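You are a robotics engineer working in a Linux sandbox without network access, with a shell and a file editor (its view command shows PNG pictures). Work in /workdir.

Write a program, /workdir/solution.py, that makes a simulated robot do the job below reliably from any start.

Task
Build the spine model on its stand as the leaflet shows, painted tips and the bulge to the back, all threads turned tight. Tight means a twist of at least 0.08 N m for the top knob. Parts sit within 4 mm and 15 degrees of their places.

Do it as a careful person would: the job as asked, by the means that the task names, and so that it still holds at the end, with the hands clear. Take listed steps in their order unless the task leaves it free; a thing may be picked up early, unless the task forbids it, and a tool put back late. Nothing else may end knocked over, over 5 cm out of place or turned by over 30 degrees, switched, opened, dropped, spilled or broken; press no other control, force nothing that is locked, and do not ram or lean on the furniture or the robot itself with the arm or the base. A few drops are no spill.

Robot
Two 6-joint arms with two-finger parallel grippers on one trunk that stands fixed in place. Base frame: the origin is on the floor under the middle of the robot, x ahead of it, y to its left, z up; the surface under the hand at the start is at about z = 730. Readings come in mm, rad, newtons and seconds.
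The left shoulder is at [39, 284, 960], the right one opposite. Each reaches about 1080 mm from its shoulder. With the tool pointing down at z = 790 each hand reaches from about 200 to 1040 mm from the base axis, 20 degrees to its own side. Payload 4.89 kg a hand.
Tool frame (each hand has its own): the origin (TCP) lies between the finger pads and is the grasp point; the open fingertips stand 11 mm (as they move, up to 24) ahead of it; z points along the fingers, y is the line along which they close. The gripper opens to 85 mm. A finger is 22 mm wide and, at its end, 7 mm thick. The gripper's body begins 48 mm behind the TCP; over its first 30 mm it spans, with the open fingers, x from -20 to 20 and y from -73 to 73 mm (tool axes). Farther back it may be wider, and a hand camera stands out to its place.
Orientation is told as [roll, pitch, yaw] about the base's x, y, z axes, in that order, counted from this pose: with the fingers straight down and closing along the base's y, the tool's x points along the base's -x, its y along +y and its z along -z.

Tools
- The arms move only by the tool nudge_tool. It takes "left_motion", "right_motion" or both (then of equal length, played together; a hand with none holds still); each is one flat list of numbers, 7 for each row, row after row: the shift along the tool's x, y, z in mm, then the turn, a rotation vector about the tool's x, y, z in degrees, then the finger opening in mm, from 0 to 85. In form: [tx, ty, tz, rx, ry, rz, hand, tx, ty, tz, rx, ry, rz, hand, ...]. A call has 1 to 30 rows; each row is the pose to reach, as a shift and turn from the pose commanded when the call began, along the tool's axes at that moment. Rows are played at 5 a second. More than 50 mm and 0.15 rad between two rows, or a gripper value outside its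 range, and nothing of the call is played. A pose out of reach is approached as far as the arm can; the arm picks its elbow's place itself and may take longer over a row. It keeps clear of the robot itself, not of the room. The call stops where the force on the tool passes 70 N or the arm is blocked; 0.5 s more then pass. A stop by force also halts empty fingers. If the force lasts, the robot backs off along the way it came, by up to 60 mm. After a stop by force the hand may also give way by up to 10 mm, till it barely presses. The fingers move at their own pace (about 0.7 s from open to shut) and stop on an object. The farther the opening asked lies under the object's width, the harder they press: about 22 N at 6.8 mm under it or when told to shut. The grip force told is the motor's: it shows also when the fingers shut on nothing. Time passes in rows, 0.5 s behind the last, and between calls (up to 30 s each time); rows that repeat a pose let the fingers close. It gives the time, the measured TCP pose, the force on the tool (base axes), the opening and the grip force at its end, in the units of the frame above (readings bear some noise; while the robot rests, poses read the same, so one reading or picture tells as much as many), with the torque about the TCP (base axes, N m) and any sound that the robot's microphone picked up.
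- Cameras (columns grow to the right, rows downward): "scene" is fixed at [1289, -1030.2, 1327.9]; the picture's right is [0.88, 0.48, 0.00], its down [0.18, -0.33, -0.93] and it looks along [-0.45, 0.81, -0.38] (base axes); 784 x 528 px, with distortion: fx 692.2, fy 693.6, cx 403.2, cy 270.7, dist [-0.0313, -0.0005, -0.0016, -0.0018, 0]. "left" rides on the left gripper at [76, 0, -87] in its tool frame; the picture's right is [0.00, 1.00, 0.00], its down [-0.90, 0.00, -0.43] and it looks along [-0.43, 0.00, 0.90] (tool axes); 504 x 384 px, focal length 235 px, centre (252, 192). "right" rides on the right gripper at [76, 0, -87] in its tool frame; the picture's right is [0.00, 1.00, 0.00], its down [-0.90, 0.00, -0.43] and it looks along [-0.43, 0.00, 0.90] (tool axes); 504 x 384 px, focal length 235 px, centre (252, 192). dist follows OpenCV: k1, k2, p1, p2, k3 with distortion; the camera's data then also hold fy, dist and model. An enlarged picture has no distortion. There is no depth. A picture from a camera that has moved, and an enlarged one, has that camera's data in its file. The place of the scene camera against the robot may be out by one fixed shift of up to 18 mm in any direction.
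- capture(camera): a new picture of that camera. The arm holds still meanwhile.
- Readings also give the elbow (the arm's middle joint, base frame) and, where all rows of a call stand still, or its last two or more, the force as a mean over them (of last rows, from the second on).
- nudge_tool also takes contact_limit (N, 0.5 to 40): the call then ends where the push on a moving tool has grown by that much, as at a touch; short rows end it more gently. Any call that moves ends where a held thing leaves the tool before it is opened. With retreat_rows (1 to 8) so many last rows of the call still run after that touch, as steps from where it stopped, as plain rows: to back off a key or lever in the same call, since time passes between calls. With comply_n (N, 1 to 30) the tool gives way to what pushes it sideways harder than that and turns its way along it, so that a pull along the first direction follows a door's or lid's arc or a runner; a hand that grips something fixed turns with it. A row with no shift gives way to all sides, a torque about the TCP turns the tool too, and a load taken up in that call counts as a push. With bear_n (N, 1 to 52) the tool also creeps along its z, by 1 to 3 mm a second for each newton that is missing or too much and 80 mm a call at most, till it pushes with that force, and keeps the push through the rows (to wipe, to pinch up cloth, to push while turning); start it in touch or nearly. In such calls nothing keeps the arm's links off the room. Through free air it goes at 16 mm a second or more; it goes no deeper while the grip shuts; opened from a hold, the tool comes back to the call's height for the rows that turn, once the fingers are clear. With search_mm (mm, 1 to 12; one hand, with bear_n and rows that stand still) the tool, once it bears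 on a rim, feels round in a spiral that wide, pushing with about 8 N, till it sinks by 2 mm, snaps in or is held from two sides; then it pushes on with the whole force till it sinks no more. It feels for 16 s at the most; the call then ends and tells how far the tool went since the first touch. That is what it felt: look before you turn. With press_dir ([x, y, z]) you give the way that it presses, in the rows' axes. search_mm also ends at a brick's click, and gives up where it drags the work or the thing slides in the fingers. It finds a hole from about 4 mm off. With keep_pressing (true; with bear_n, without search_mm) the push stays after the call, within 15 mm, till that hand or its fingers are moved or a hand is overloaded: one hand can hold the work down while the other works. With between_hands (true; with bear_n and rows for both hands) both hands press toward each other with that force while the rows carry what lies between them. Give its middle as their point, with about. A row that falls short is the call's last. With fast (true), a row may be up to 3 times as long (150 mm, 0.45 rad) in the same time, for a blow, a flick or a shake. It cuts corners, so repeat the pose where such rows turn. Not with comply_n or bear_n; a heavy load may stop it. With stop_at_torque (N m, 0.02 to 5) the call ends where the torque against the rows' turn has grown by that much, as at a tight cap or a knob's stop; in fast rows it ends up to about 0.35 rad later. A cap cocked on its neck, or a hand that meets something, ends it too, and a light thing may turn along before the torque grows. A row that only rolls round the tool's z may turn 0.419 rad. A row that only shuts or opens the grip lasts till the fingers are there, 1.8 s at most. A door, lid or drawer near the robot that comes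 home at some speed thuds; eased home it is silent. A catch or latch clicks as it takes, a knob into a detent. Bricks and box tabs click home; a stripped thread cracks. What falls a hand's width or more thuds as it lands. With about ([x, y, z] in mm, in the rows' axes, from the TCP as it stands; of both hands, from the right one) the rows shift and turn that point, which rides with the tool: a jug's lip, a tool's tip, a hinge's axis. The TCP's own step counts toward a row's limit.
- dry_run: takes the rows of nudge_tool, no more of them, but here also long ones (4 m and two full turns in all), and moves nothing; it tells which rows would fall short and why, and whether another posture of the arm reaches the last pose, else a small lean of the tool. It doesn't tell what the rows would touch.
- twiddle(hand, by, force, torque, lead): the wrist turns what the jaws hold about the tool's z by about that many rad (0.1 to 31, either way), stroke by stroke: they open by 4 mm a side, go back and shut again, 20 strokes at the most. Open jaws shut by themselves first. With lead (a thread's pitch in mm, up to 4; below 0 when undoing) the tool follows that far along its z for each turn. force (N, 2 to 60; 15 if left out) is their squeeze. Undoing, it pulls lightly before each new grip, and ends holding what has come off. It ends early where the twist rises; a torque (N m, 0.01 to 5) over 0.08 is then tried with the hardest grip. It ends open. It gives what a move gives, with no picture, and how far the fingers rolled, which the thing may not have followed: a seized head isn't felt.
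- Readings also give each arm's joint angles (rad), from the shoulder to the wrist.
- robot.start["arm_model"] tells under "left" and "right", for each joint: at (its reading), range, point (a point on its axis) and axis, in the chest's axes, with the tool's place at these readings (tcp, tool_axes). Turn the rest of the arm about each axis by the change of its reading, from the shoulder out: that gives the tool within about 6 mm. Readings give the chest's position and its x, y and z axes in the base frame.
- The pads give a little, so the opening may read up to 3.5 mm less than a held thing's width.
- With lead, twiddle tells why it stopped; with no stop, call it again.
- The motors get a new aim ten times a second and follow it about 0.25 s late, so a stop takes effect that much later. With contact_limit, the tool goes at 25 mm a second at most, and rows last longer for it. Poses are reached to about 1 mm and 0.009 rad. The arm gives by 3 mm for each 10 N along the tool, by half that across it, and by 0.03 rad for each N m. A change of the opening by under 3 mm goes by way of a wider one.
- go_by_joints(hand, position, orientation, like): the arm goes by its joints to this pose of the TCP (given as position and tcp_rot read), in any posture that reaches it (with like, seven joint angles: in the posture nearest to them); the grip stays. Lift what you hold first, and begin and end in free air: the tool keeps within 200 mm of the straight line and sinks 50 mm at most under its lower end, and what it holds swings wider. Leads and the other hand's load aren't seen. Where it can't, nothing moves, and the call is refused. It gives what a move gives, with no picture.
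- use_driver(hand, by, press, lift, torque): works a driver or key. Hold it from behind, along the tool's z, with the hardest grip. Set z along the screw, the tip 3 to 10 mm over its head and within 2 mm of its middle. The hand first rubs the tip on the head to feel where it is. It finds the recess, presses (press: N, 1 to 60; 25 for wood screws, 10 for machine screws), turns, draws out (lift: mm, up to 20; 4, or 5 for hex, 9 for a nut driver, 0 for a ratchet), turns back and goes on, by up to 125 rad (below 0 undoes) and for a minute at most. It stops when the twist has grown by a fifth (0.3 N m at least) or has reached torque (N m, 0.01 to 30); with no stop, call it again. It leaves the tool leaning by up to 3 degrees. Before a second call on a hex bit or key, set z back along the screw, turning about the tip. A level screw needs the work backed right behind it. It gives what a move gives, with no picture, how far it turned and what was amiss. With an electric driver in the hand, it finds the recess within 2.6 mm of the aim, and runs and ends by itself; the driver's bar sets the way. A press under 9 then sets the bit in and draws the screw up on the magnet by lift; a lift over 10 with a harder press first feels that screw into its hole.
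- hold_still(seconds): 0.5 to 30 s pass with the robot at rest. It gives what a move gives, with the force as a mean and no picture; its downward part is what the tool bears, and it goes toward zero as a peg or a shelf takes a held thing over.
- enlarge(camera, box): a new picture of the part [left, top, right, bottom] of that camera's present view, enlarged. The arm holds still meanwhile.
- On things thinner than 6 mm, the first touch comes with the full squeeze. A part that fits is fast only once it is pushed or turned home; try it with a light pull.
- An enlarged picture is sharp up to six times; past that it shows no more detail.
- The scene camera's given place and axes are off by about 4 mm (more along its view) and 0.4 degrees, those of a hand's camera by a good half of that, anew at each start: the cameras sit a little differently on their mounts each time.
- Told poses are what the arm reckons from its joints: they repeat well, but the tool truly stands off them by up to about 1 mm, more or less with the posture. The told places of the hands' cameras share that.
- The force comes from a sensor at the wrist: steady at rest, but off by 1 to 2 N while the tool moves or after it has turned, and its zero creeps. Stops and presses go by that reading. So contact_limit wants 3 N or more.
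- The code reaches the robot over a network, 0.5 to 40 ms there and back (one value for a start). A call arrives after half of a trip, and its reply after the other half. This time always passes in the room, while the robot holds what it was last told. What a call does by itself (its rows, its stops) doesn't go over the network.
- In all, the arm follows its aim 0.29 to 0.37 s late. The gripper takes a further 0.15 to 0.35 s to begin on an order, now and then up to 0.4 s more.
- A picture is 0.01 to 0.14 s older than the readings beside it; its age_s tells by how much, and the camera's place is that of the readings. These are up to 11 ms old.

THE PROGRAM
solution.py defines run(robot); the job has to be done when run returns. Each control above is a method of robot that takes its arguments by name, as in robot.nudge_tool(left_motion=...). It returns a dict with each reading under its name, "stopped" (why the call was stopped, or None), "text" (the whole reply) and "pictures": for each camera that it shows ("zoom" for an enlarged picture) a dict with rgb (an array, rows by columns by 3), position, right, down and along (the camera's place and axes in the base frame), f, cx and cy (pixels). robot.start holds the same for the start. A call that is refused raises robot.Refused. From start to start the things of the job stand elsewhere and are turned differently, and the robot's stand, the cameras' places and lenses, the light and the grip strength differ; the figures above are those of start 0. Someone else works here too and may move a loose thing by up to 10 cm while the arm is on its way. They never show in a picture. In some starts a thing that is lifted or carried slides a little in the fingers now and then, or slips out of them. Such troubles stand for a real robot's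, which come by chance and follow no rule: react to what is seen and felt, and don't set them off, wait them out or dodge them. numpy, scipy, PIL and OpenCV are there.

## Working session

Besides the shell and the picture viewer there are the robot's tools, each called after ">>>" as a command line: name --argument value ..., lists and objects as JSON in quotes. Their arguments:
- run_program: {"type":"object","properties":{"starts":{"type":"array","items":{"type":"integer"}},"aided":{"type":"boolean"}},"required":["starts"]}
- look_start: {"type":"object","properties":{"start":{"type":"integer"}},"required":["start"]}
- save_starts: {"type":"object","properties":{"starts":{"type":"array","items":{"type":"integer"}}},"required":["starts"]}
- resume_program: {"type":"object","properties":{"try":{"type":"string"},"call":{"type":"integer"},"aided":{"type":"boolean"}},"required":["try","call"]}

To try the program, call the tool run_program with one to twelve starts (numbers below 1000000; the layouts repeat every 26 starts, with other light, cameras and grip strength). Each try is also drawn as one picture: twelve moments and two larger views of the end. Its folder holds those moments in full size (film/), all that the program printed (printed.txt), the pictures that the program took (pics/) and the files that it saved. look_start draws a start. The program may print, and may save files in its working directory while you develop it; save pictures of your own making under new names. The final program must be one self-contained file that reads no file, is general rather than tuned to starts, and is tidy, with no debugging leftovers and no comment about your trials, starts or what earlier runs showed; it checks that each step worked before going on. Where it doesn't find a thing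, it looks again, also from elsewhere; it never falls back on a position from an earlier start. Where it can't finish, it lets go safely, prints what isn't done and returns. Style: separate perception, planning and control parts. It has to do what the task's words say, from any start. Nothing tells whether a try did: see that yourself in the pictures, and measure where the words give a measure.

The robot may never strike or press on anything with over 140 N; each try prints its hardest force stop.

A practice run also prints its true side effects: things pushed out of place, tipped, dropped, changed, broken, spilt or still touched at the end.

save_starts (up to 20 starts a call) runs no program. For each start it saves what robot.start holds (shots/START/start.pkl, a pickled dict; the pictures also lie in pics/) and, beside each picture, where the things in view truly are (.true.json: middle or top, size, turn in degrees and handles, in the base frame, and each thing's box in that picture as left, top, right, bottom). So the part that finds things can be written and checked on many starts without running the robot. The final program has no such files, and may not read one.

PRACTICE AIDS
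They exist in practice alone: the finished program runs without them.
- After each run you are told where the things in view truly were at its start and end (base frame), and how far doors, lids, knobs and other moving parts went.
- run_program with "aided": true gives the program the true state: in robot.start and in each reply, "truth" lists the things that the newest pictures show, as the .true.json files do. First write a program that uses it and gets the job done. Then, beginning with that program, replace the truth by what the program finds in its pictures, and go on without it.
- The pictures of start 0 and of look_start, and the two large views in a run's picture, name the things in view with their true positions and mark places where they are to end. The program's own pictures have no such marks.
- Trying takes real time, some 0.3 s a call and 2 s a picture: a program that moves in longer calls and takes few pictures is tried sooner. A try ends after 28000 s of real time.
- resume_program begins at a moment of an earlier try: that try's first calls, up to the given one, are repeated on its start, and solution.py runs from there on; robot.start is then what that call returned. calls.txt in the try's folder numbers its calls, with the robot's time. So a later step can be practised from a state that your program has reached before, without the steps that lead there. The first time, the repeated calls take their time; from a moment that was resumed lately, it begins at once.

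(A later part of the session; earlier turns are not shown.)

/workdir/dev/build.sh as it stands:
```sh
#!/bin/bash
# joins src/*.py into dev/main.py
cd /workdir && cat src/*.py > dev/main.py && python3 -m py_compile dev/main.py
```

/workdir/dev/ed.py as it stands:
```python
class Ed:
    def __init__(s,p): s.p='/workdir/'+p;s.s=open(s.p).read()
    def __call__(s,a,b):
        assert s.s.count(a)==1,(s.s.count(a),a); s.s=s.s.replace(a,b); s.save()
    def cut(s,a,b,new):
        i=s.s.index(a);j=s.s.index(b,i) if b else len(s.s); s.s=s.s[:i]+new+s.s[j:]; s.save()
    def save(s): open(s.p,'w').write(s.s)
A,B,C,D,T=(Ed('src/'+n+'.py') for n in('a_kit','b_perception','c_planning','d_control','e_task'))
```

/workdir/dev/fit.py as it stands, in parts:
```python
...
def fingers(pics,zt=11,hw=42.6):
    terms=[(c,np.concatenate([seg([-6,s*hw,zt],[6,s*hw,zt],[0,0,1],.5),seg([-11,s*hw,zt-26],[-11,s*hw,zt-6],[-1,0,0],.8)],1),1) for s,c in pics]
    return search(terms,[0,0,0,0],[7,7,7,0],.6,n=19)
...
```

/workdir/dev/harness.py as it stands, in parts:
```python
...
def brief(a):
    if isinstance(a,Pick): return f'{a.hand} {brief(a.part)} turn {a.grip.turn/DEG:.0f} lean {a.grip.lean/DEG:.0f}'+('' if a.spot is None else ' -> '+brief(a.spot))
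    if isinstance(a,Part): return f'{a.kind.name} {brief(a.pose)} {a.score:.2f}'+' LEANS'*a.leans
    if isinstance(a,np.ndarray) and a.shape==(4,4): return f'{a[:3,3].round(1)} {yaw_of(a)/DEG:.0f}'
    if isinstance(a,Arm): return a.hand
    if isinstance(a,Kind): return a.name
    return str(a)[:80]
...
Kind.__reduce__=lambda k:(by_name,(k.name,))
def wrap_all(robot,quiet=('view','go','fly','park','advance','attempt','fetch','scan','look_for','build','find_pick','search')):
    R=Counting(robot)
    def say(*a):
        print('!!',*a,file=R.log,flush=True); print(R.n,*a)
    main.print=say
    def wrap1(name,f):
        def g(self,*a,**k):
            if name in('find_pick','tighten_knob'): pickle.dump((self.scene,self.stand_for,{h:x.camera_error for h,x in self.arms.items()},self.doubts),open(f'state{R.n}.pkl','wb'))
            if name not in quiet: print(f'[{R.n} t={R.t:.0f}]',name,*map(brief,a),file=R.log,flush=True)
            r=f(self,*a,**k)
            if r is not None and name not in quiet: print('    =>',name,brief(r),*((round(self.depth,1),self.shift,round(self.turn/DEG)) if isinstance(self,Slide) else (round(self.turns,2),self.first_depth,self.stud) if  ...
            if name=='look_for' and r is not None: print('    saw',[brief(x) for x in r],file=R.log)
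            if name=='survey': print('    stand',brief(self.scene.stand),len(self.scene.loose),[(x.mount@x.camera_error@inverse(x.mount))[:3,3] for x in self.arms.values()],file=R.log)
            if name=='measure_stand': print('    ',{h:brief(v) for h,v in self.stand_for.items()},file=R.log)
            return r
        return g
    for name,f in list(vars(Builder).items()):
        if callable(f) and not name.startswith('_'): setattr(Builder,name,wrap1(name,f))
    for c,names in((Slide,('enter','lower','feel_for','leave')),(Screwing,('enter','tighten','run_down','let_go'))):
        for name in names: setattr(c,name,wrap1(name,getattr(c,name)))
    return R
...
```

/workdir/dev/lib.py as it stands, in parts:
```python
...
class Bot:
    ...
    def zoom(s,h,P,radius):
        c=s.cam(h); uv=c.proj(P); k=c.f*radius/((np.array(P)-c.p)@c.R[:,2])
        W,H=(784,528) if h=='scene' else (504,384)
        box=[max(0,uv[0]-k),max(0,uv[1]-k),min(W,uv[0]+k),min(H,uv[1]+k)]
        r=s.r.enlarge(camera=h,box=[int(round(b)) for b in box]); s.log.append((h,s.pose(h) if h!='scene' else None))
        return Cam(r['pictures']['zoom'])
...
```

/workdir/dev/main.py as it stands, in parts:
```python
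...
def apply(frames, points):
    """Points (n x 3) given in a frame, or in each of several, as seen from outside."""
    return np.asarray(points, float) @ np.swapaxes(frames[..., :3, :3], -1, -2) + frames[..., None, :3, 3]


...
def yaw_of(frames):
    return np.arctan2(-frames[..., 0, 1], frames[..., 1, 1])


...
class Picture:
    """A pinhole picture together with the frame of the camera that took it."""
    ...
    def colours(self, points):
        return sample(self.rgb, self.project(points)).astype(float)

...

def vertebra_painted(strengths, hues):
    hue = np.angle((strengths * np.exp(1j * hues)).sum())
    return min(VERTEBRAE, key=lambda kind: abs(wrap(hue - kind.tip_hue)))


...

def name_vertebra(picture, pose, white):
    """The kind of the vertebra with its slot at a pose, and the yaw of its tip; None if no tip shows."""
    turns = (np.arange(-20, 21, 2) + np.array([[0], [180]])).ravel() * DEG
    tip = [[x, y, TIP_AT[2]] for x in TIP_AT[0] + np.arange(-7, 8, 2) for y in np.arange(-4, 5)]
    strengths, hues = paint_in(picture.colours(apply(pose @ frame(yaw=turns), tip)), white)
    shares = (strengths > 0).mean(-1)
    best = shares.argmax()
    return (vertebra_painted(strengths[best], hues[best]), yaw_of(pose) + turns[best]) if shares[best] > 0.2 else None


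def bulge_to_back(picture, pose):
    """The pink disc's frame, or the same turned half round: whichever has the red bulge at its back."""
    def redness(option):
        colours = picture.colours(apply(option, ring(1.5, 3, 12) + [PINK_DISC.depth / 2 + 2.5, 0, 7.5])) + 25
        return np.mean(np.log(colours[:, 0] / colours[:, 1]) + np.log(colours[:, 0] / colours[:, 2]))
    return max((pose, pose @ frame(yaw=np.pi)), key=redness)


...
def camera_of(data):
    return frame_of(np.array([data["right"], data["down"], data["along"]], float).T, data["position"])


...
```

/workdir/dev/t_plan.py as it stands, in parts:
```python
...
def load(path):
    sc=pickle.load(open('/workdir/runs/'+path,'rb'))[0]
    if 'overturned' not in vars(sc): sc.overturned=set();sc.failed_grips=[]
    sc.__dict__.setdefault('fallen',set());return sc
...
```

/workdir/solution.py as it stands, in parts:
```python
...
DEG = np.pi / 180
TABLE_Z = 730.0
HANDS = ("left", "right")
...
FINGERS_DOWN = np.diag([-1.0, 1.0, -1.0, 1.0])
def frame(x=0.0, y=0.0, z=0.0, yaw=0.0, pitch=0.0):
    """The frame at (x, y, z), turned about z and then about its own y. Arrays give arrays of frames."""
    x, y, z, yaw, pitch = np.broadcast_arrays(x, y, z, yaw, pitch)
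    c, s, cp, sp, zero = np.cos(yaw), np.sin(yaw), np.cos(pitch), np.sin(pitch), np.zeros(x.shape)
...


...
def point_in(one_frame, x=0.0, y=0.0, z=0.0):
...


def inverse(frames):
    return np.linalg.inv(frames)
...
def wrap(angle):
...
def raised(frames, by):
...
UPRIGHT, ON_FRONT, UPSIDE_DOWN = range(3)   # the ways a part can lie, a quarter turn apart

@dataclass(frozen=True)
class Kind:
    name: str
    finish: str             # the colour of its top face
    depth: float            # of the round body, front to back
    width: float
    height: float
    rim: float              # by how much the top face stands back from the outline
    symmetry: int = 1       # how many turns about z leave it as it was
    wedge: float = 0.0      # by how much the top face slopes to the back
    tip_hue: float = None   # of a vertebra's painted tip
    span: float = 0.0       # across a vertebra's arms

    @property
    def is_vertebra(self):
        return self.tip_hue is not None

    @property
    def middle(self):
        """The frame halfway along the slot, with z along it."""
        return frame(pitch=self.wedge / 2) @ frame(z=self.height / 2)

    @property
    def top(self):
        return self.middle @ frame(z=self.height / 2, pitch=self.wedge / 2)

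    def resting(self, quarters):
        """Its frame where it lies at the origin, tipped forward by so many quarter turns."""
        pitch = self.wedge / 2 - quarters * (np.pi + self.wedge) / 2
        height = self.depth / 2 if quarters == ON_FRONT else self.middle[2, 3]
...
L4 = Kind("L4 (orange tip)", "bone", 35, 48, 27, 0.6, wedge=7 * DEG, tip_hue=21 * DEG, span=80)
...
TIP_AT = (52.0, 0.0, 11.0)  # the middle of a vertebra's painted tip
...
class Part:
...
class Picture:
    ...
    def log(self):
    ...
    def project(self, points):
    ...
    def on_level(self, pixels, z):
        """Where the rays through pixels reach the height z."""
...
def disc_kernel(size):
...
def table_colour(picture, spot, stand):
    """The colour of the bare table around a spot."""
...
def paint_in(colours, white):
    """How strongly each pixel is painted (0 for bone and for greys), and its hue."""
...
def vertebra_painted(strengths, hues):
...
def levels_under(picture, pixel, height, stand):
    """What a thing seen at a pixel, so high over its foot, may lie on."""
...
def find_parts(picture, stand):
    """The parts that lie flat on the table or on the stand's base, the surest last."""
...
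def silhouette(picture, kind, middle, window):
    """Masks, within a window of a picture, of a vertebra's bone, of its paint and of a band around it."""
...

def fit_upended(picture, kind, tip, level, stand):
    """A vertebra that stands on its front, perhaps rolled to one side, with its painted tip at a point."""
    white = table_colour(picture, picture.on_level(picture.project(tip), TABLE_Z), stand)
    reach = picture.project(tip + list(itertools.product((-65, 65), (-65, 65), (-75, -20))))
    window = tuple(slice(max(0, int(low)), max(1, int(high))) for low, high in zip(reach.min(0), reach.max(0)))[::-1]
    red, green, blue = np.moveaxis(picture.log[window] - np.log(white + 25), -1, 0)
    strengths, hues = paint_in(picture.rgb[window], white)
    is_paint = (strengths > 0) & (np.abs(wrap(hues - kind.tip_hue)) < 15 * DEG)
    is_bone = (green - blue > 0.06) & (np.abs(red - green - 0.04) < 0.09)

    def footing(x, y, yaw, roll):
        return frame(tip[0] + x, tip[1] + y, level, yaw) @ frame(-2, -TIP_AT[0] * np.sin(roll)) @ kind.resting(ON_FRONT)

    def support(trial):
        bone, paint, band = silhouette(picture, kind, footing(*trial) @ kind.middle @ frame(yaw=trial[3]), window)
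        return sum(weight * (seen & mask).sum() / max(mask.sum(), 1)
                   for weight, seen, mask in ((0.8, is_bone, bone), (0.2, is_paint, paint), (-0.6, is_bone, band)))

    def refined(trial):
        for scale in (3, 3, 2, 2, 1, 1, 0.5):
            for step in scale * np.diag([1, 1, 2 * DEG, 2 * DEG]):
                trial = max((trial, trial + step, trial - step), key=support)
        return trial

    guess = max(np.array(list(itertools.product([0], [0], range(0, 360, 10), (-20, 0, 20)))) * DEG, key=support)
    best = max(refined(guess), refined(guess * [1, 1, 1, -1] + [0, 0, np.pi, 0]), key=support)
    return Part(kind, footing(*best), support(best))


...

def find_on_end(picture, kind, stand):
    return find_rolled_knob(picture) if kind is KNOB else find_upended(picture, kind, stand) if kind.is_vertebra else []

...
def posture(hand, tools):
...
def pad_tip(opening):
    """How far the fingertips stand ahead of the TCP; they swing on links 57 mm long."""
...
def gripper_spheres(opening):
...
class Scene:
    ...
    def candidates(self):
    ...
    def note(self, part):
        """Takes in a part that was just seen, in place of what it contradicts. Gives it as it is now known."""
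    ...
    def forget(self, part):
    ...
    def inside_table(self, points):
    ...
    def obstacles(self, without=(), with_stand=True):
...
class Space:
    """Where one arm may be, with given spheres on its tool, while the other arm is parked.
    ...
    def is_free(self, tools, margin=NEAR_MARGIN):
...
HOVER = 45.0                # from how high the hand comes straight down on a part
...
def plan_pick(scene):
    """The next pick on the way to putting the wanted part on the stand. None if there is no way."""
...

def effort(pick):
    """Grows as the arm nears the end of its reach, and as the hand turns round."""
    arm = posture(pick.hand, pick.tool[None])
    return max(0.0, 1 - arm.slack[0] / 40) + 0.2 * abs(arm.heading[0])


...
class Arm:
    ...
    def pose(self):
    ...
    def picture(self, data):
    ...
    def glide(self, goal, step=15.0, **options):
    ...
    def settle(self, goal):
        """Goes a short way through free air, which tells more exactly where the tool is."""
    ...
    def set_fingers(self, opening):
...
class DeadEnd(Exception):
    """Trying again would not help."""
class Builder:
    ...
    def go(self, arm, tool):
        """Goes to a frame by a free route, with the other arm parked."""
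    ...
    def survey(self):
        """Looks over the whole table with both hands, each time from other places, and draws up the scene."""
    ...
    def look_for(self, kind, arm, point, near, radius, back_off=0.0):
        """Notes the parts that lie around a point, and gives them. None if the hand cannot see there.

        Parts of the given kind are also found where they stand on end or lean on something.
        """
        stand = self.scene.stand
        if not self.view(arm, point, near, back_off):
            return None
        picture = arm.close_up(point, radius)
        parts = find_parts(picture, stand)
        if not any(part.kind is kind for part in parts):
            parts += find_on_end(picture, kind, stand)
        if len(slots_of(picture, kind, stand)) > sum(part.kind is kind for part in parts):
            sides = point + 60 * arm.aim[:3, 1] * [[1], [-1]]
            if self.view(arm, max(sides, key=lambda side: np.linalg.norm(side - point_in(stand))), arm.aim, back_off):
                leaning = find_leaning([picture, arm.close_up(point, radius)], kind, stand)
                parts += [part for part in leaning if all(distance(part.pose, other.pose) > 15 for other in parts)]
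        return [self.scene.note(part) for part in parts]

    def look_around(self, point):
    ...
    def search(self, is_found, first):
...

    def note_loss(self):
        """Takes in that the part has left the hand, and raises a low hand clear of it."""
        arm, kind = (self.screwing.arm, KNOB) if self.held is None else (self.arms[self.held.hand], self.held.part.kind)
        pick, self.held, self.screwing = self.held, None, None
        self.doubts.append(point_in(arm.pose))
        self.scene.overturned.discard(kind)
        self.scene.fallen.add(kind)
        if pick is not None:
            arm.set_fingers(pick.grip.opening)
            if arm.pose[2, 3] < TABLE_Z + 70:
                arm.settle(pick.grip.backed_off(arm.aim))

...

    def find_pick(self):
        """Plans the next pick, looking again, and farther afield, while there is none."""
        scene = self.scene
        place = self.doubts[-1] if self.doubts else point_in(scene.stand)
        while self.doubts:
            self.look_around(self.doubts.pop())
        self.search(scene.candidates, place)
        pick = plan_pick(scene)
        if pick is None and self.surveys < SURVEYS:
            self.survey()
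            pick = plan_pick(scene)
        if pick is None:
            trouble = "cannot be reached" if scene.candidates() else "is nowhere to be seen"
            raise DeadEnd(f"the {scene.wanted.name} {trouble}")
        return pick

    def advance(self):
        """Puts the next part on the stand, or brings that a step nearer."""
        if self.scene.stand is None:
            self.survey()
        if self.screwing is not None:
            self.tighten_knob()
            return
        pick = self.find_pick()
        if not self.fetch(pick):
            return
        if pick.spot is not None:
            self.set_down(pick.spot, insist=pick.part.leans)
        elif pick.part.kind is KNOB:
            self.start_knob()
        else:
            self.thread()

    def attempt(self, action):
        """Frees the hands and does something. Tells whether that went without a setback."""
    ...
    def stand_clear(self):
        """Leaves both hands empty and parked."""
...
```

View /workdir/view/falls.png

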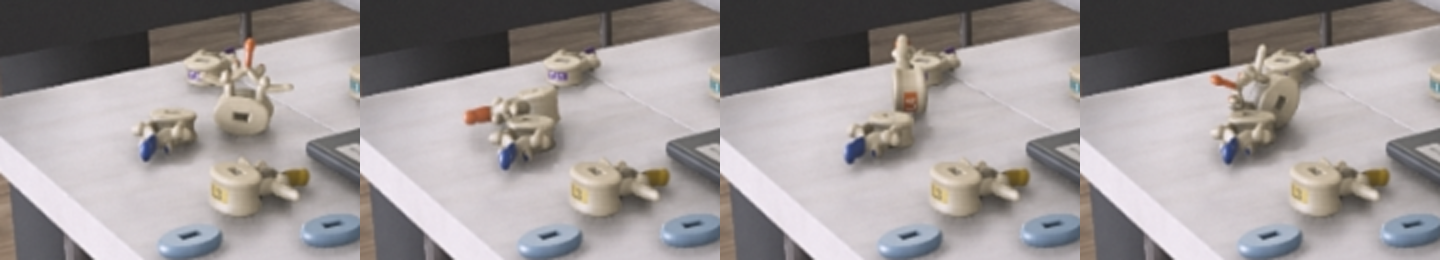

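```bash
cd /workdir/dev && python3 - <<'EOF'
from ed import *
A('''    @property
    def centre(self):
''','''    @property
    def on_side(self):
        """Whether it rests on the side of its body and on one arm."""
        return abs(self.pose[2, 1]) > 0.5

    @property
    def centre(self):
''')
B.cut('def fit_upended(','def find_on_end(','''def fit_upended(picture, kind, pixel, level, stand):
    """A vertebra that stands on the rim of its body, on its front or rolled to a side, with its tip at a pixel."""
    white = table_colour(picture, picture.on_level(pixel, TABLE_Z), stand)
    around = list(itertools.product((-85, 85), (-85, 85), (-50, 0)))
    reach = picture.project(picture.on_level(pixel, level + 50) + around)
    window = tuple(slice(max(0, int(low)), max(1, int(high))) for low, high in zip(reach.min(0), reach.max(0)))[::-1]
    red, green, blue = np.moveaxis(picture.log[window] - np.log(white + 25), -1, 0)
    strengths, hues = paint_in(picture.rgb[window], white)
    is_paint = (strengths > 0) & (np.abs(wrap(hues - kind.tip_hue)) < 15 * DEG)
    is_bone = (green - blue > 0.06) & (np.abs(red - green - 0.04) < 0.09)

    def middle(x, y, yaw, roll):
        height = level + np.hypot(kind.depth * np.cos(roll), kind.width * np.sin(roll)) / 2
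        tip = picture.on_level(pixel, height + TIP_AT[0] * np.cos(roll))
        return (frame(tip[0] + x, tip[1] + y, height, yaw) @ frame(-2, -TIP_AT[0] * np.sin(roll), pitch=-np.pi / 2)
                @ frame(yaw=roll))

    def support(trial):
        bone, paint, band = silhouette(picture, kind, middle(*trial), window)
        return sum(weight * (seen & mask).sum() / max(mask.sum(), 1)
                   for weight, seen, mask in ((0.8, is_bone, bone), (0.2, is_paint, paint), (-0.6, is_bone, band)))

    def refined(trial):
        for scale in (3, 3, 2, 2, 1, 1, 0.5):
            for step in scale * np.diag([1, 1, 2 * DEG, 2 * DEG]):
                trial = max((trial, trial + step, trial - step), key=support)
        return trial

    guesses = np.array(list(itertools.product([0], [0], range(0, 360, 10), (-20, 0, 20, 60, 78)))) * DEG
    guess = max(guesses, key=support)
    best = max(refined(guess), refined(guess * [1, 1, 1, -1] + [0, 0, np.pi, 0]), key=support)
    if abs(best[3]) > 40 * DEG:
        return Part(kind, middle(*best) @ inverse(kind.middle), support(best))
    footing = frame(*middle(*best)[:2, 3], level, best[2]) @ frame(-kind.middle[0, 3])
    return Part(kind, footing @ kind.resting(ON_FRONT), support(best))


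def find_upended(picture, kind, stand):
    """The vertebra of a kind, if a picture shows it standing on its front or on its side; as a list."""
    strengths, hues = paint_in(picture.rgb, table_colour(picture, picture.on_level(picture.size / 2, TABLE_Z), stand))
    painted = cv2.erode((strengths > 0).astype(np.uint8), disc_kernel(3))
    _, labels, stats, centres = cv2.connectedComponentsWithStats(painted)
    found, height = [], kind.depth / 2 + TIP_AT[0]
    for label, (area, pixel) in enumerate(zip(stats[:, cv2.CC_STAT_AREA], centres)):
        for level in levels_under(picture, pixel, height, stand):
            tip = picture.on_level(pixel, level + height)
            is_tip_sized = 25 < area * (np.linalg.norm(tip - picture.eye) / picture.focal) ** 2 < 400
            if is_tip_sized and vertebra_painted(strengths[labels == label], hues[labels == label]) is kind:
                found.append(fit_upended(picture, kind, pixel, level, stand))
    return sorted((part for part in found if part.score > 0.62), key=lambda part: part.score)[-1:]


''')
C('''def effort(pick):
''','''@dataclass
class Push:
    """A short stroke of the shut fingers."""
    hand: str
    start: np.ndarray
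    end: np.ndarray


def plan_tipping(scene, part):
    """The push at the upper edge of a vertebra on its side that lays it flat where there is most room, or None."""
    middle, others = part.pose @ part.kind.middle, scene.obstacles(without=(part,))
    edge = np.append(point_in(middle, x=9)[:2], middle[2, 3] + part.kind.width / 2 - 12)
    lean, heading = np.array(list(itertools.product((0, 20, 40), range(0, 360, 90)))).T * DEG
    options = []
    for hand, way in itertools.product(HANDS, middle[:3, 2] * [[1], [-1]]):
        fingertips = frame(*edge - 34 * way, np.arctan2(way[1], way[0]) + heading, -lean)
        starts = fingertips @ FINGERS_DOWN @ frame(z=-pad_tip(0))
        ends = frame(*50 * way + [0, 0, 12]) @ starts
        before, after = (Space(hand, obstacles, gripper_spheres(0)) for obstacles in (scene.obstacles(), others))
        free = before.is_free(raised(starts, HOVER)) & before.is_free(starts) & after.is_free(ends)
        landing = part.centre + 40 * way
        room = min(others.query(landing)[0], scene.inside_table(landing[None])[0], 90)
        cost = 4 * lean + np.abs(np.cos(heading)) + 0.2 * np.abs(posture(hand, starts).heading) - room / 10
        options += [(cost[index], Push(hand, starts[index], ends[index])) for index in np.flatnonzero(free)]
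    return min(options, key=lambda option: option[0], default=(0, None))[1]


def effort(pick):
''')
T('''        parts = find_parts(picture, stand)
        if not any(part.kind is kind for part in parts):
            parts += find_on_end(picture, kind, stand)
''','''        parts = find_parts(picture, stand)
''')
T('''        return [self.scene.note(part) for part in parts]
''','''        if not any(part.kind is kind for part in parts):
            parts += find_on_end(picture, kind, stand)
        return [self.scene.note(part) for part in parts]
''')
T('''    def note_loss(self):
''','''    def tip_over(self, part):
        """Lays a vertebra flat that has fallen on its side, where no grip would right it."""
        push = plan_tipping(self.scene, part)
        if push is None:
            raise DeadEnd(f"the {part.kind.name} lies on its side and cannot be reached")
        arm = self.arms[push.hand]
        arm.set_fingers(0.0)
        self.go(arm, raised(push.start, HOVER))
        self.scene.forget(part)
        self.doubts.append(part.centre)
        if arm.glide(push.start, 3.0, contact_limit=5):
            arm.glide(push.end, 3.0, contact_limit=5)
        arm.settle(raised(arm.aim, HOVER))

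    def note_loss(self):
''')
T.cut('    def find_pick(self):','        pick = plan_pick(scene)\n        if pick is None and','''    def locate(self):
        """Looks again where things are in doubt, and farther afield while the wanted part is missing."""
        place = self.doubts[-1] if self.doubts else point_in(self.scene.stand)
        while self.doubts:
            self.look_around(self.doubts.pop())
        self.search(self.scene.candidates, place)

    def find_pick(self):
        """Plans the next pick; if there is none, after a new survey."""
        scene = self.scene
''')
T('''        pick = self.find_pick()
''','''        self.locate()
        for part in self.scene.candidates():
            if part.on_side:
                self.tip_over(part)
                return
        pick = self.find_pick()
''')
EOF
cd .. && bash dev/build.sh && python3 dev/lint.py
sed -i "s/+' LEANS'\*a.leans/+' LEANS'*a.leans+' SIDE'*bool(a.on_side)+(f' q{a.quarters}' if a.quarters else '')/; s/'find_pick','search'))/'find_pick','search','locate'))/" dev/harness.py
cat > dev/x_after.py <<'EOF'
import sys; sys.path.insert(0,'/workdir/dev')
from harness import *
def run(robot):
    R=wrap_all(robot);b=Builder(R);sc=b.scene;sc.stacked=3;b.surveys=1
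    at=point_in(b.arms['right'].pose)
    b.survey()
    c=sc.clutter;sc.clutter=c[~((c[:,0]>200)&(c[:,0]<560)&(c[:,1]<100)&(c[:,2]<830))]
    sc.loose=[p for p in sc.loose if p.kind is not L4]
    b.doubts.append(at);sc.fallen.add(L4)
    for k in range(14):
        b.attempt(b.advance)
        if sc.stacked>3: break
    print('stacked',sc.stacked,k)
    b.stand_clear()
EOF
cp dev/x_after.py solution.py; tail -2 runs/053_start5220/calls.txt
```

```text
unused def run 2136
0 []
230 368.8 s capture
231 371.3 s hold_still
```

>>> resume_program --try "053_start5220" --call 231

```text
start 5220: the program ran to its end; ended at 655 s after 232 calls; force stops 0; side effects: none; picture: runs/055_start5220/film.png
truly, at the start (base frame, mm): large disc middle [670.0, -88.0, 735.0], turned 81.0 degrees; red marked vertebra middle [475.0, 20.0, 745.0], turned 3.0 degrees; bulging disc middle [926.0, 162.0, 735.0], turned 89.0 degrees; orange marked vertebra middle [333.0, -97.0, 745.0], turned -10.0 degrees; large disc middle [763.0, -80.0, 735.0], turned 95.0 degrees; yellow marked vertebra middle [587.0, -94.0, 744.0], turned 0.0 degrees; large disc middle [629.0, -176.0, 735.0], turned -91.0 degrees; green marked vertebra middle [371.0, 227.0, 744.0], turned -161.0 degrees; large disc middle [759.0, 58.0, 735.0], turned -81.0 degrees; teal marked vertebra middle [450.0, 118.0, 743.0], turned 0.0 degrees; small disc middle [765.0, -14.0, 734.0], turned 87.0 degrees; blue marked vertebra middle [458.0, -107.0, 742.0], turned -145.0 degrees; small disc middle [815.0, -101.0, 734.0], turned -90.0 degrees; purple marked vertebra middle [317.0, 13.0, 741.0], turned 33.0 degrees; small disc middle [748.0, -154.0, 734.0], turned 141.0 degrees; top knob middle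 [940.0, 94.0, 737.0], turned 35.0 degrees
truly, at the end (base frame, mm): large disc middle [670.0, -88.0, 735.0], turned 81.0 degrees; red marked vertebra middle [616.0, 59.0, 844.0], turned 1.0 degrees; bulging disc middle [615.0, 38.0, 855.0], turned 7.0 degrees; orange marked vertebra middle [382.0, -53.0, 763.0], turned -21.0 degrees; large disc middle [614.0, 43.0, 819.0], turned 180.0 degrees; yellow marked vertebra middle [587.0, -94.0, 744.0], turned 0.0 degrees; large disc middle [629.0, -176.0, 735.0], turned -91.0 degrees; green marked vertebra middle [371.0, 227.0, 744.0], turned -161.0 degrees; large disc middle [759.0, 58.0, 735.0], turned -81.0 degrees; teal marked vertebra middle [450.0, 118.0, 743.0], turned 0.0 degrees; small disc middle [765.0, -14.0, 734.0], turned 87.0 degrees; blue marked vertebra middle [460.0, -119.0, 742.0], turned -152.0 degrees; small disc middle [815.0, -101.0, 734.0], turned -90.0 degrees; purple marked vertebra middle [317.0, 13.0, 741.0], turned 33.0 degrees; small disc middle [748.0, -154.0, 734.0], turned 141.0 degrees; top knob middle [940.0, 94.0, 737.0], turned 35.0 degrees
stacked 3 13
```

```bash
cd /workdir && cp dev/final_v5.py solution.py; r=$(ls runs | tail -1); grep -vE "^ {6}" runs/$r/log.txt | cut -c1-200 | head -70
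```

```text
[2 t=0] survey
    stand [ 614.7   46.2 1074. ] 90 12 [array([-0.41, -1.88,  0.09]), array([-0.64,  1.75,  4.09])]
[88 t=421] look_around [481.7  16.9 937.7]
    saw ['L3 (yellow tip) [ 585.9 -118.5  730. ] 88 0.54', 'T12 (blue tip) [ 448.7 -100.2  730. ] -63 0.56', 'L1 (teal tip) [449.6  93.9 730. ] 89 0.58', 'blue disc [ 628.6 -176.6  730. ] 2 0.59']
[91 t=455] look_around [539.7  -28.76 730.  ]
    saw ['blue disc [669.5 -89.  730. ] -4 0.54', 'L3 (yellow tip) [ 586.1 -118.3  730. ] 89 0.54', 'T12 (blue tip) [ 448.9 -100.   730. ] -63 0.55', 'blue disc [ 628.5 -176.4  730. ] 1 0.58']
[94 t=460] look_around [389.7  -28.76 730.  ]
    saw ['L4 (orange tip) [327.8  -6.8 730. ] -52 0.44', 'T12 (blue tip) [ 448.3 -100.5  730. ] -63 0.58', 'L1 (teal tip) [449.2  93.3 730. ] 90 0.59']
[97 t=466] measure_stand right
     {'right': '[ 616.7   47.9 1074. ] 90'}
[107 t=484] inspect right L4 (orange tip) [327.8  -6.8 730. ] -52 0.44 turn 0 lean 40
    saw ['L4 (orange tip) [407.2 -45.6 752.9] 70 0.74 SIDE q1']
[114 t=496] look_around [340.22 -22.54 740.  ]
    saw ['L4 (orange tip) [327.2  -4.8 730. ] -53 0.46']
[117 t=500] inspect right L4 (orange tip) [327.2  -4.8 730. ] -53 0.46 turn 0 lean 40
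    saw ['L4 (orange tip) [405.7 -45.2 752.7] 70 0.77 SIDE q1']
[123 t=507] look_around [339.24 -20.8  740.  ]
    saw ['L4 (orange tip) [327.2  -4.4 730. ] -54 0.45']
[126 t=511] inspect right L4 (orange tip) [327.2  -4.4 730. ] -54 0.45 turn 0 lean 40
    saw ['L4 (orange tip) [406.3 -44.7 752.9] 70 0.76 SIDE q1']
[132 t=518] look_around [338.87 -20.69 740.  ]
    saw ['L4 (orange tip) [327.4  -4.3 730. ] -56 0.46']
[135 t=523] inspect right L4 (orange tip) [327.4  -4.3 730. ] -56 0.46 turn 0 lean 40
    saw ['L4 (orange tip) [406.3 -45.  752.7] 70 0.77 SIDE q1']
[141 t=531] look_around [338.48 -20.98 740.  ]
    saw ['L4 (orange tip) [327.6  -4.6 730. ] -55 0.46']
[144 t=535] inspect right L4 (orange tip) [327.6  -4.6 730. ] -55 0.46 turn 0 lean 40
    saw ['L4 (orange tip) [406.7 -45.6 752.7] 70 0.77 SIDE q1']
[150 t=542] look_around [339.21 -20.89 740.  ]
    saw ['L4 (orange tip) [327.6  -4.4 730. ] -55 0.45']
[153 t=546] inspect right L4 (orange tip) [327.6  -4.4 730. ] -55 0.45 turn 0 lean 40
    saw ['L4 (orange tip) [406.4 -45.1 752.7] 70 0.77 SIDE q1']
[159 t=554] look_around [339.1  -20.78 740.  ]
    saw ['L4 (orange tip) [327.4  -4.4 730. ] -56 0.45']
[162 t=558] inspect right L4 (orange tip) [327.4  -4.4 730. ] -56 0.45 turn 0 lean 40
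    saw ['L4 (orange tip) [406.2 -45.  752.7] 70 0.76 SIDE q1']
[168 t=567] look_around [338.56 -20.93 740.  ]
    saw ['L4 (orange tip) [327.3  -4.7 730. ] -55 0.46']
[171 t=571] inspect right L4 (orange tip) [327.3  -4.7 730. ] -55 0.46 turn 0 lean 40
    saw ['L4 (orange tip) [406.7 -44.8 752.8] 70 0.77 SIDE q1']
[177 t=579] look_around [338.7  -21.07 740.  ]
    saw ['L4 (orange tip) [327.3  -4.6 730. ] -54 0.45']
[180 t=583] inspect right L4 (orange tip) [327.3  -4.6 730. ] -54 0.45 turn 0 lean 40
    saw ['L4 (orange tip) [405.7 -44.9 752.8] 70 0.77 SIDE q1']
[186 t=591] look_around [338.95 -20.89 740.  ]
    saw ['L4 (orange tip) [327.4  -4.7 730. ] -55 0.45']
[189 t=595] inspect right L4 (orange tip) [327.4  -4.7 730. ] -55 0.45 turn 0 lean 40
    saw ['L4 (orange tip) [406.2 -44.8 752.8] 70 0.78 SIDE q1']
[195 t=602] look_around [339.04 -21.01 740.  ]
    saw ['L4 (orange tip) [327.5  -4.4 730. ] -55 0.46']
[198 t=606] inspect right L4 (orange tip) [327.5  -4.4 730. ] -55 0.46 turn 0 lean 40
    saw ['L4 (orange tip) [406.1 -45.4 752.7] 70 0.78 SIDE q1']
[204 t=614] look_around [338.9  -20.76 740.  ]
    saw ['L4 (orange tip) [327.3  -4.5 730. ] -56 0.46']
[207 t=617] inspect right L4 (orange tip) [327.3  -4.5 730. ] -56 0.46 turn 0 lean 40
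    saw ['L4 (orange tip) [406.8 -45.6 752.8] 70 0.78 SIDE q1']
[213 t=628] look_around [338.62 -21.04 740.  ]
    saw ['L4 (orange tip) [327.4  -4.5 730. ] -55 0.45']
[216 t=632] inspect right L4 (orange tip) [327.4  -4.5 730. ] -55 0.45 turn 0 lean 40
    saw ['L4 (orange tip) [406.2 -45.1 752.7] 70 0.77 SIDE q1']
[222 t=639] look_around [338.93 -20.87 740.  ]
    saw ['L4 (orange tip) [327.5  -4.5 730. ] -55 0.46']
[225 t=643] inspect right L4 (orange tip) [327.5  -4.5 730. ] -55 0.46 turn 0 lean 40
    saw ['L4 (orange tip) [406.5 -45.2 752.7] 70 0.78 SIDE q1']
[231 t=651] stand_clear
```

```bash
cd /workdir && ls runs/055_start5220/pics | grep png | tail -n +56 | head -14 | tr '\n' ' '; python3 -c "
import cv2,numpy as np,glob
f=sorted(glob.glob('runs/055_start5220/pics/*.png'))
a=[cv2.imread(f[i]) for i in (58,60,64)];print([f[i] for i in (58,60,64)])
a=[cv2.resize(x,(int(x.shape[1]*384/x.shape[0]),384)) for x in a]
cv2.imwrite('view/side1.png',np.hstack(a))"
```

```text
354_zoom.png 355_zoom.png 356_zoom.png 361_zoom.png 364_zoom.png 367_zoom.png 371_zoom.png 375_zoom.png 378_zoom.png 382_zoom.png 385_zoom.png 388_zoom.png 391_zoom.png 395_zoom.png ['runs/055_start5220/pics/361_zoom.png', 'runs/055_start5220/pics/367_zoom.png', 'runs/055_start5220/pics/382_zoom.png']
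```

View /workdir/view/side1.png

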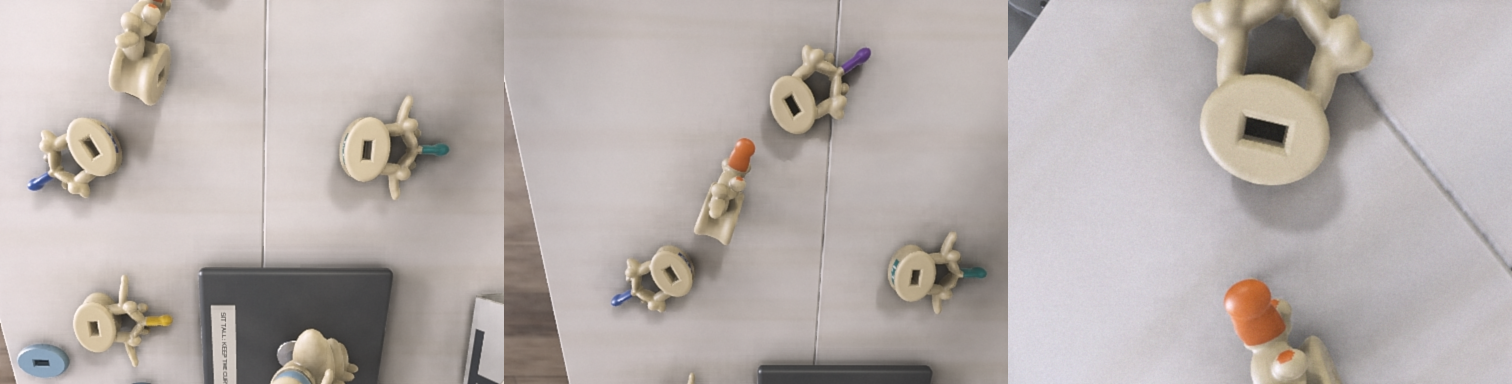

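```bash
cd /workdir/dev && python3 - <<'EOF'
from ed import *
B('''def vertebra_painted(''','''def bone_in(colours, white):
    red, green, blue = np.moveaxis(np.log((colours + 25.0) / (white + 25)), -1, 0)
    return (green - blue > 0.06) & (np.abs(red - green - 0.04) < 0.09)


def vertebra_painted(''')
B('''    red, green, blue = np.moveaxis(picture.log[window] - np.log(white + 25), -1, 0)
''','')
B('''    is_bone = (green - blue > 0.06) & (np.abs(red - green - 0.04) < 0.09)
''','''    is_bone = bone_in(picture.rgb[window], white)
''')
B.cut('def name_vertebra(','def bulge_to_back','''def name_vertebra(picture, pose, white):
    """The kind of the vertebra with its slot at a pose, and the yaw of its tip; None if no tip shows on its arch."""
    options = pose @ frame(yaw=(np.arange(-20, 21, 2) + np.array([[0], [180]])).ravel() * DEG)
    tip = [[x, y, TIP_AT[2]] for x in TIP_AT[0] + np.arange(-7, 8, 2) for y in np.arange(-4, 5)]
    arch = [[x - 0.55 * abs(y), y, TIP_AT[2]] for x in (37, 39, 41) for y in range(-16, 17, 2)]
    strengths, hues = paint_in(picture.colours(apply(options, tip)), white)
    painted, bony = (strengths > 0).mean(-1), bone_in(picture.colours(apply(options, arch)), white).mean(-1)
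    painted[bony < bony.max() - 0.6] = 0
    best = painted.argmax()
    return (vertebra_painted(strengths[best], hues[best]), yaw_of(options[best])) if painted[best] > 0.2 else None


''')
T('''        self.doubts.append(part.centre)
        return None
''','''        if not (part.kind.is_vertebra and self.scene.candidates(part.kind)):
            self.doubts.append(part.centre)
        return None
''') if 0 else None
EOF
cd .. && bash dev/build.sh && cat > dev/t_cmp.py <<'EOF'
import sys,glob,json,cv2,numpy as np,multiprocessing as mp
sys.path.insert(0,'/workdir/dev')
import main as N, final_v5 as O
cv2.setNumThreads(1)
def one(p):
    d=json.load(open(p[:-4]+'.json'));d['rgb']=cv2.imread(p)[...,::-1].copy()
    if d['f']>850 and d['position'][2]>1150: return p,[],[]
    out=[]
    for M in (O,N):
        out.append(sorted((x.kind.name.split()[0],*np.round(x.pose[:2,3]).astype(int).tolist(),round(float(M.yaw_of(x.pose)/M.DEG))) for x in M.find_parts(M.Picture(d,M.camera_of(d)),M.frame(3000,0,1074)) if x.kind.is_vertebra))
    return p,*out
if __name__=='__main__':
    F=[p for r in sys.argv[1:] for p in sorted(glob.glob(f'/workdir/runs/{r}/pics/*zoom.png'))]
    n=0
    with mp.Pool(4) as P:
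        for p,a,b in P.imap(one,F,8):
            n+=len(a)
            if a!=b: print(p[14:],set(a)-set(b),'->',set(b)-set(a))
    print(len(F),n)
EOF
nproc; time OMP_NUM_THREADS=1 timeout 560 python3 dev/t_cmp.py '046*' '047*' '055*' | cut -c1-170 | tail -50
```

```text
2
047_start5216/pics/017_zoom.png {('T11', 334, 141, -84)} -> {('L2', 334, 141, 90)}
047_start5216/pics/063_zoom.png {('T11', 335, 146, -86)} -> {('L2', 334, 142, 94)}
055_start5220/pics/367_zoom.png {('L4', 328, -4, -51)} -> {('T11', 328, -5, 122)}
055_start5220/pics/388_zoom.png {('L4', 326, -6, -53)} -> {('T11', 327, -7, 123)}
055_start5220/pics/398_zoom.png {('L4', 326, -5, -56)} -> {('T11', 326, -6, 123)}
055_start5220/pics/407_zoom.png {('L4', 326, -5, -55)} -> {('T11', 326, -6, 122)}
055_start5220/pics/417_zoom.png {('L4', 326, -5, -54)} -> {('T11', 327, -6, 122)}
055_start5220/pics/426_zoom.png {('L4', 326, -5, -55)} -> {('T11', 327, -6, 121)}
055_start5220/pics/435_zoom.png {('L4', 326, -5, -56)} -> {('T11', 326, -6, 122)}
055_start5220/pics/445_zoom.png {('L4', 326, -5, -55)} -> {('T11', 326, -6, 122)}
055_start5220/pics/454_zoom.png {('L4', 326, -5, -56)} -> {('T11', 326, -6, 122)}
055_start5220/pics/464_zoom.png {('L4', 326, -5, -56)} -> {('T11', 327, -6, 122)}
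055_start5220/pics/473_zoom.png {('L4', 326, -5, -54)} -> {('T11', 326, -6, 121)}
055_start5220/pics/482_zoom.png {('L4', 326, -5, -56)} -> {('T11', 326, -6, 122)}
055_start5220/pics/492_zoom.png {('L4', 326, -5, -56)} -> {('T11', 327, -6, 122)}
055_start5220/pics/501_zoom.png {('L4', 326, -5, -56)} -> {('T11', 326, -6, 122)}
1137 559
real	8m23.525s
user	16m31.566s
sys	0m1.989s
```

```bash
cd /workdir && cp dev/x_after.py solution.py
```

```text
(no output)
```

>>> resume_program --try "053_start5220" --call 231

```text
start 5220: the program ran to its end; ended at 675 s after 196 calls; force stops 0; side effects: none; picture: runs/056_start5220/film.png
truly, at the start (base frame, mm): large disc middle [670.0, -88.0, 735.0], turned 81.0 degrees; red marked vertebra middle [475.0, 20.0, 745.0], turned 3.0 degrees; bulging disc middle [926.0, 162.0, 735.0], turned 89.0 degrees; orange marked vertebra middle [333.0, -97.0, 745.0], turned -10.0 degrees; large disc middle [763.0, -80.0, 735.0], turned 95.0 degrees; yellow marked vertebra middle [587.0, -94.0, 744.0], turned 0.0 degrees; large disc middle [629.0, -176.0, 735.0], turned -91.0 degrees; green marked vertebra middle [371.0, 227.0, 744.0], turned -161.0 degrees; large disc middle [759.0, 58.0, 735.0], turned -81.0 degrees; teal marked vertebra middle [450.0, 118.0, 743.0], turned 0.0 degrees; small disc middle [765.0, -14.0, 734.0], turned 87.0 degrees; blue marked vertebra middle [458.0, -107.0, 742.0], turned -145.0 degrees; small disc middle [815.0, -101.0, 734.0], turned -90.0 degrees; purple marked vertebra middle [317.0, 13.0, 741.0], turned 33.0 degrees; small disc middle [748.0, -154.0, 734.0], turned 141.0 degrees; top knob middle [940.0, 94.0, 737.0], turned 35.0 degrees
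truly, at the end (base frame, mm): large disc middle [670.0, -88.0, 735.0], turned 81.0 degrees; red marked vertebra middle [616.0, 59.0, 844.0], turned 0.0 degrees; bulging disc middle [615.0, 38.0, 855.0], turned 7.0 degrees; orange marked vertebra middle [614.0, 55.0, 877.0], turned 1.0 degrees; large disc middle [614.0, 43.0, 819.0], turned 179.0 degrees; yellow marked vertebra middle [587.0, -94.0, 744.0], turned 0.0 degrees; large disc middle [629.0, -176.0, 735.0], turned -91.0 degrees; green marked vertebra middle [371.0, 227.0, 744.0], turned -161.0 degrees; large disc middle [759.0, 58.0, 735.0], turned -81.0 degrees; teal marked vertebra middle [450.0, 118.0, 743.0], turned 0.0 degrees; small disc middle [765.0, -14.0, 734.0], turned 87.0 degrees; blue marked vertebra middle [460.0, -119.0, 742.0], turned -152.0 degrees; small disc middle [815.0, -101.0, 734.0], turned -90.0 degrees; purple marked vertebra middle [317.0, 13.0, 741.0], turned 33.0 degrees; small disc middle [748.0, -154.0, 734.0], turned 141.0 degrees; top knob middle [940.0, 94.0, 737.0], turned 35.0 degrees
stacked 4 5
```

>>> resume_program --try "054_start5220" --call 231

```text
start 5220: the program ran to its end; ended at 648 s after 181 calls; force stops 0; side effects: none; picture: runs/057_start5220/film.png
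truly, at the start (base frame, mm): large disc middle [670.0, -88.0, 735.0], turned 81.0 degrees; red marked vertebra middle [475.0, 20.0, 745.0], turned 3.0 degrees; bulging disc middle [926.0, 162.0, 735.0], turned 89.0 degrees; orange marked vertebra middle [333.0, -97.0, 745.0], turned -10.0 degrees; large disc middle [763.0, -80.0, 735.0], turned 95.0 degrees; yellow marked vertebra middle [587.0, -94.0, 744.0], turned 0.0 degrees; large disc middle [629.0, -176.0, 735.0], turned -91.0 degrees; green marked vertebra middle [371.0, 227.0, 744.0], turned -161.0 degrees; large disc middle [759.0, 58.0, 735.0], turned -81.0 degrees; teal marked vertebra middle [450.0, 118.0, 743.0], turned 0.0 degrees; small disc middle [765.0, -14.0, 734.0], turned 87.0 degrees; blue marked vertebra middle [458.0, -107.0, 742.0], turned -145.0 degrees; small disc middle [815.0, -101.0, 734.0], turned -90.0 degrees; purple marked vertebra middle [317.0, 13.0, 741.0], turned 33.0 degrees; small disc middle [748.0, -154.0, 734.0], turned 141.0 degrees; top knob middle [940.0, 94.0, 737.0], turned 35.0 degrees
truly, at the end (base frame, mm): large disc middle [670.0, -88.0, 735.0], turned 81.0 degrees; red marked vertebra middle [616.0, 59.0, 844.0], turned 0.0 degrees; bulging disc middle [615.0, 38.0, 855.0], turned 7.0 degrees; orange marked vertebra middle [614.0, 55.0, 877.0], turned 1.0 degrees; large disc middle [614.0, 43.0, 819.0], turned 179.0 degrees; yellow marked vertebra middle [587.0, -94.0, 744.0], turned 0.0 degrees; large disc middle [629.0, -176.0, 735.0], turned -91.0 degrees; green marked vertebra middle [371.0, 227.0, 744.0], turned -161.0 degrees; large disc middle [759.0, 58.0, 735.0], turned -81.0 degrees; teal marked vertebra middle [450.0, 118.0, 743.0], turned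 0.0 degrees; small disc middle [765.0, -14.0, 734.0], turned 87.0 degrees; blue marked vertebra middle [462.0, -114.0, 742.0], turned -136.0 degrees; small disc middle [815.0, -101.0, 734.0], turned -90.0 degrees; purple marked vertebra middle [317.0, 13.0, 741.0], turned 33.0 degrees; small disc middle [748.0, -154.0, 734.0], turned 141.0 degrees; top knob middle [940.0, 94.0, 737.0], turned 35.0 degrees
stacked 4 4
```

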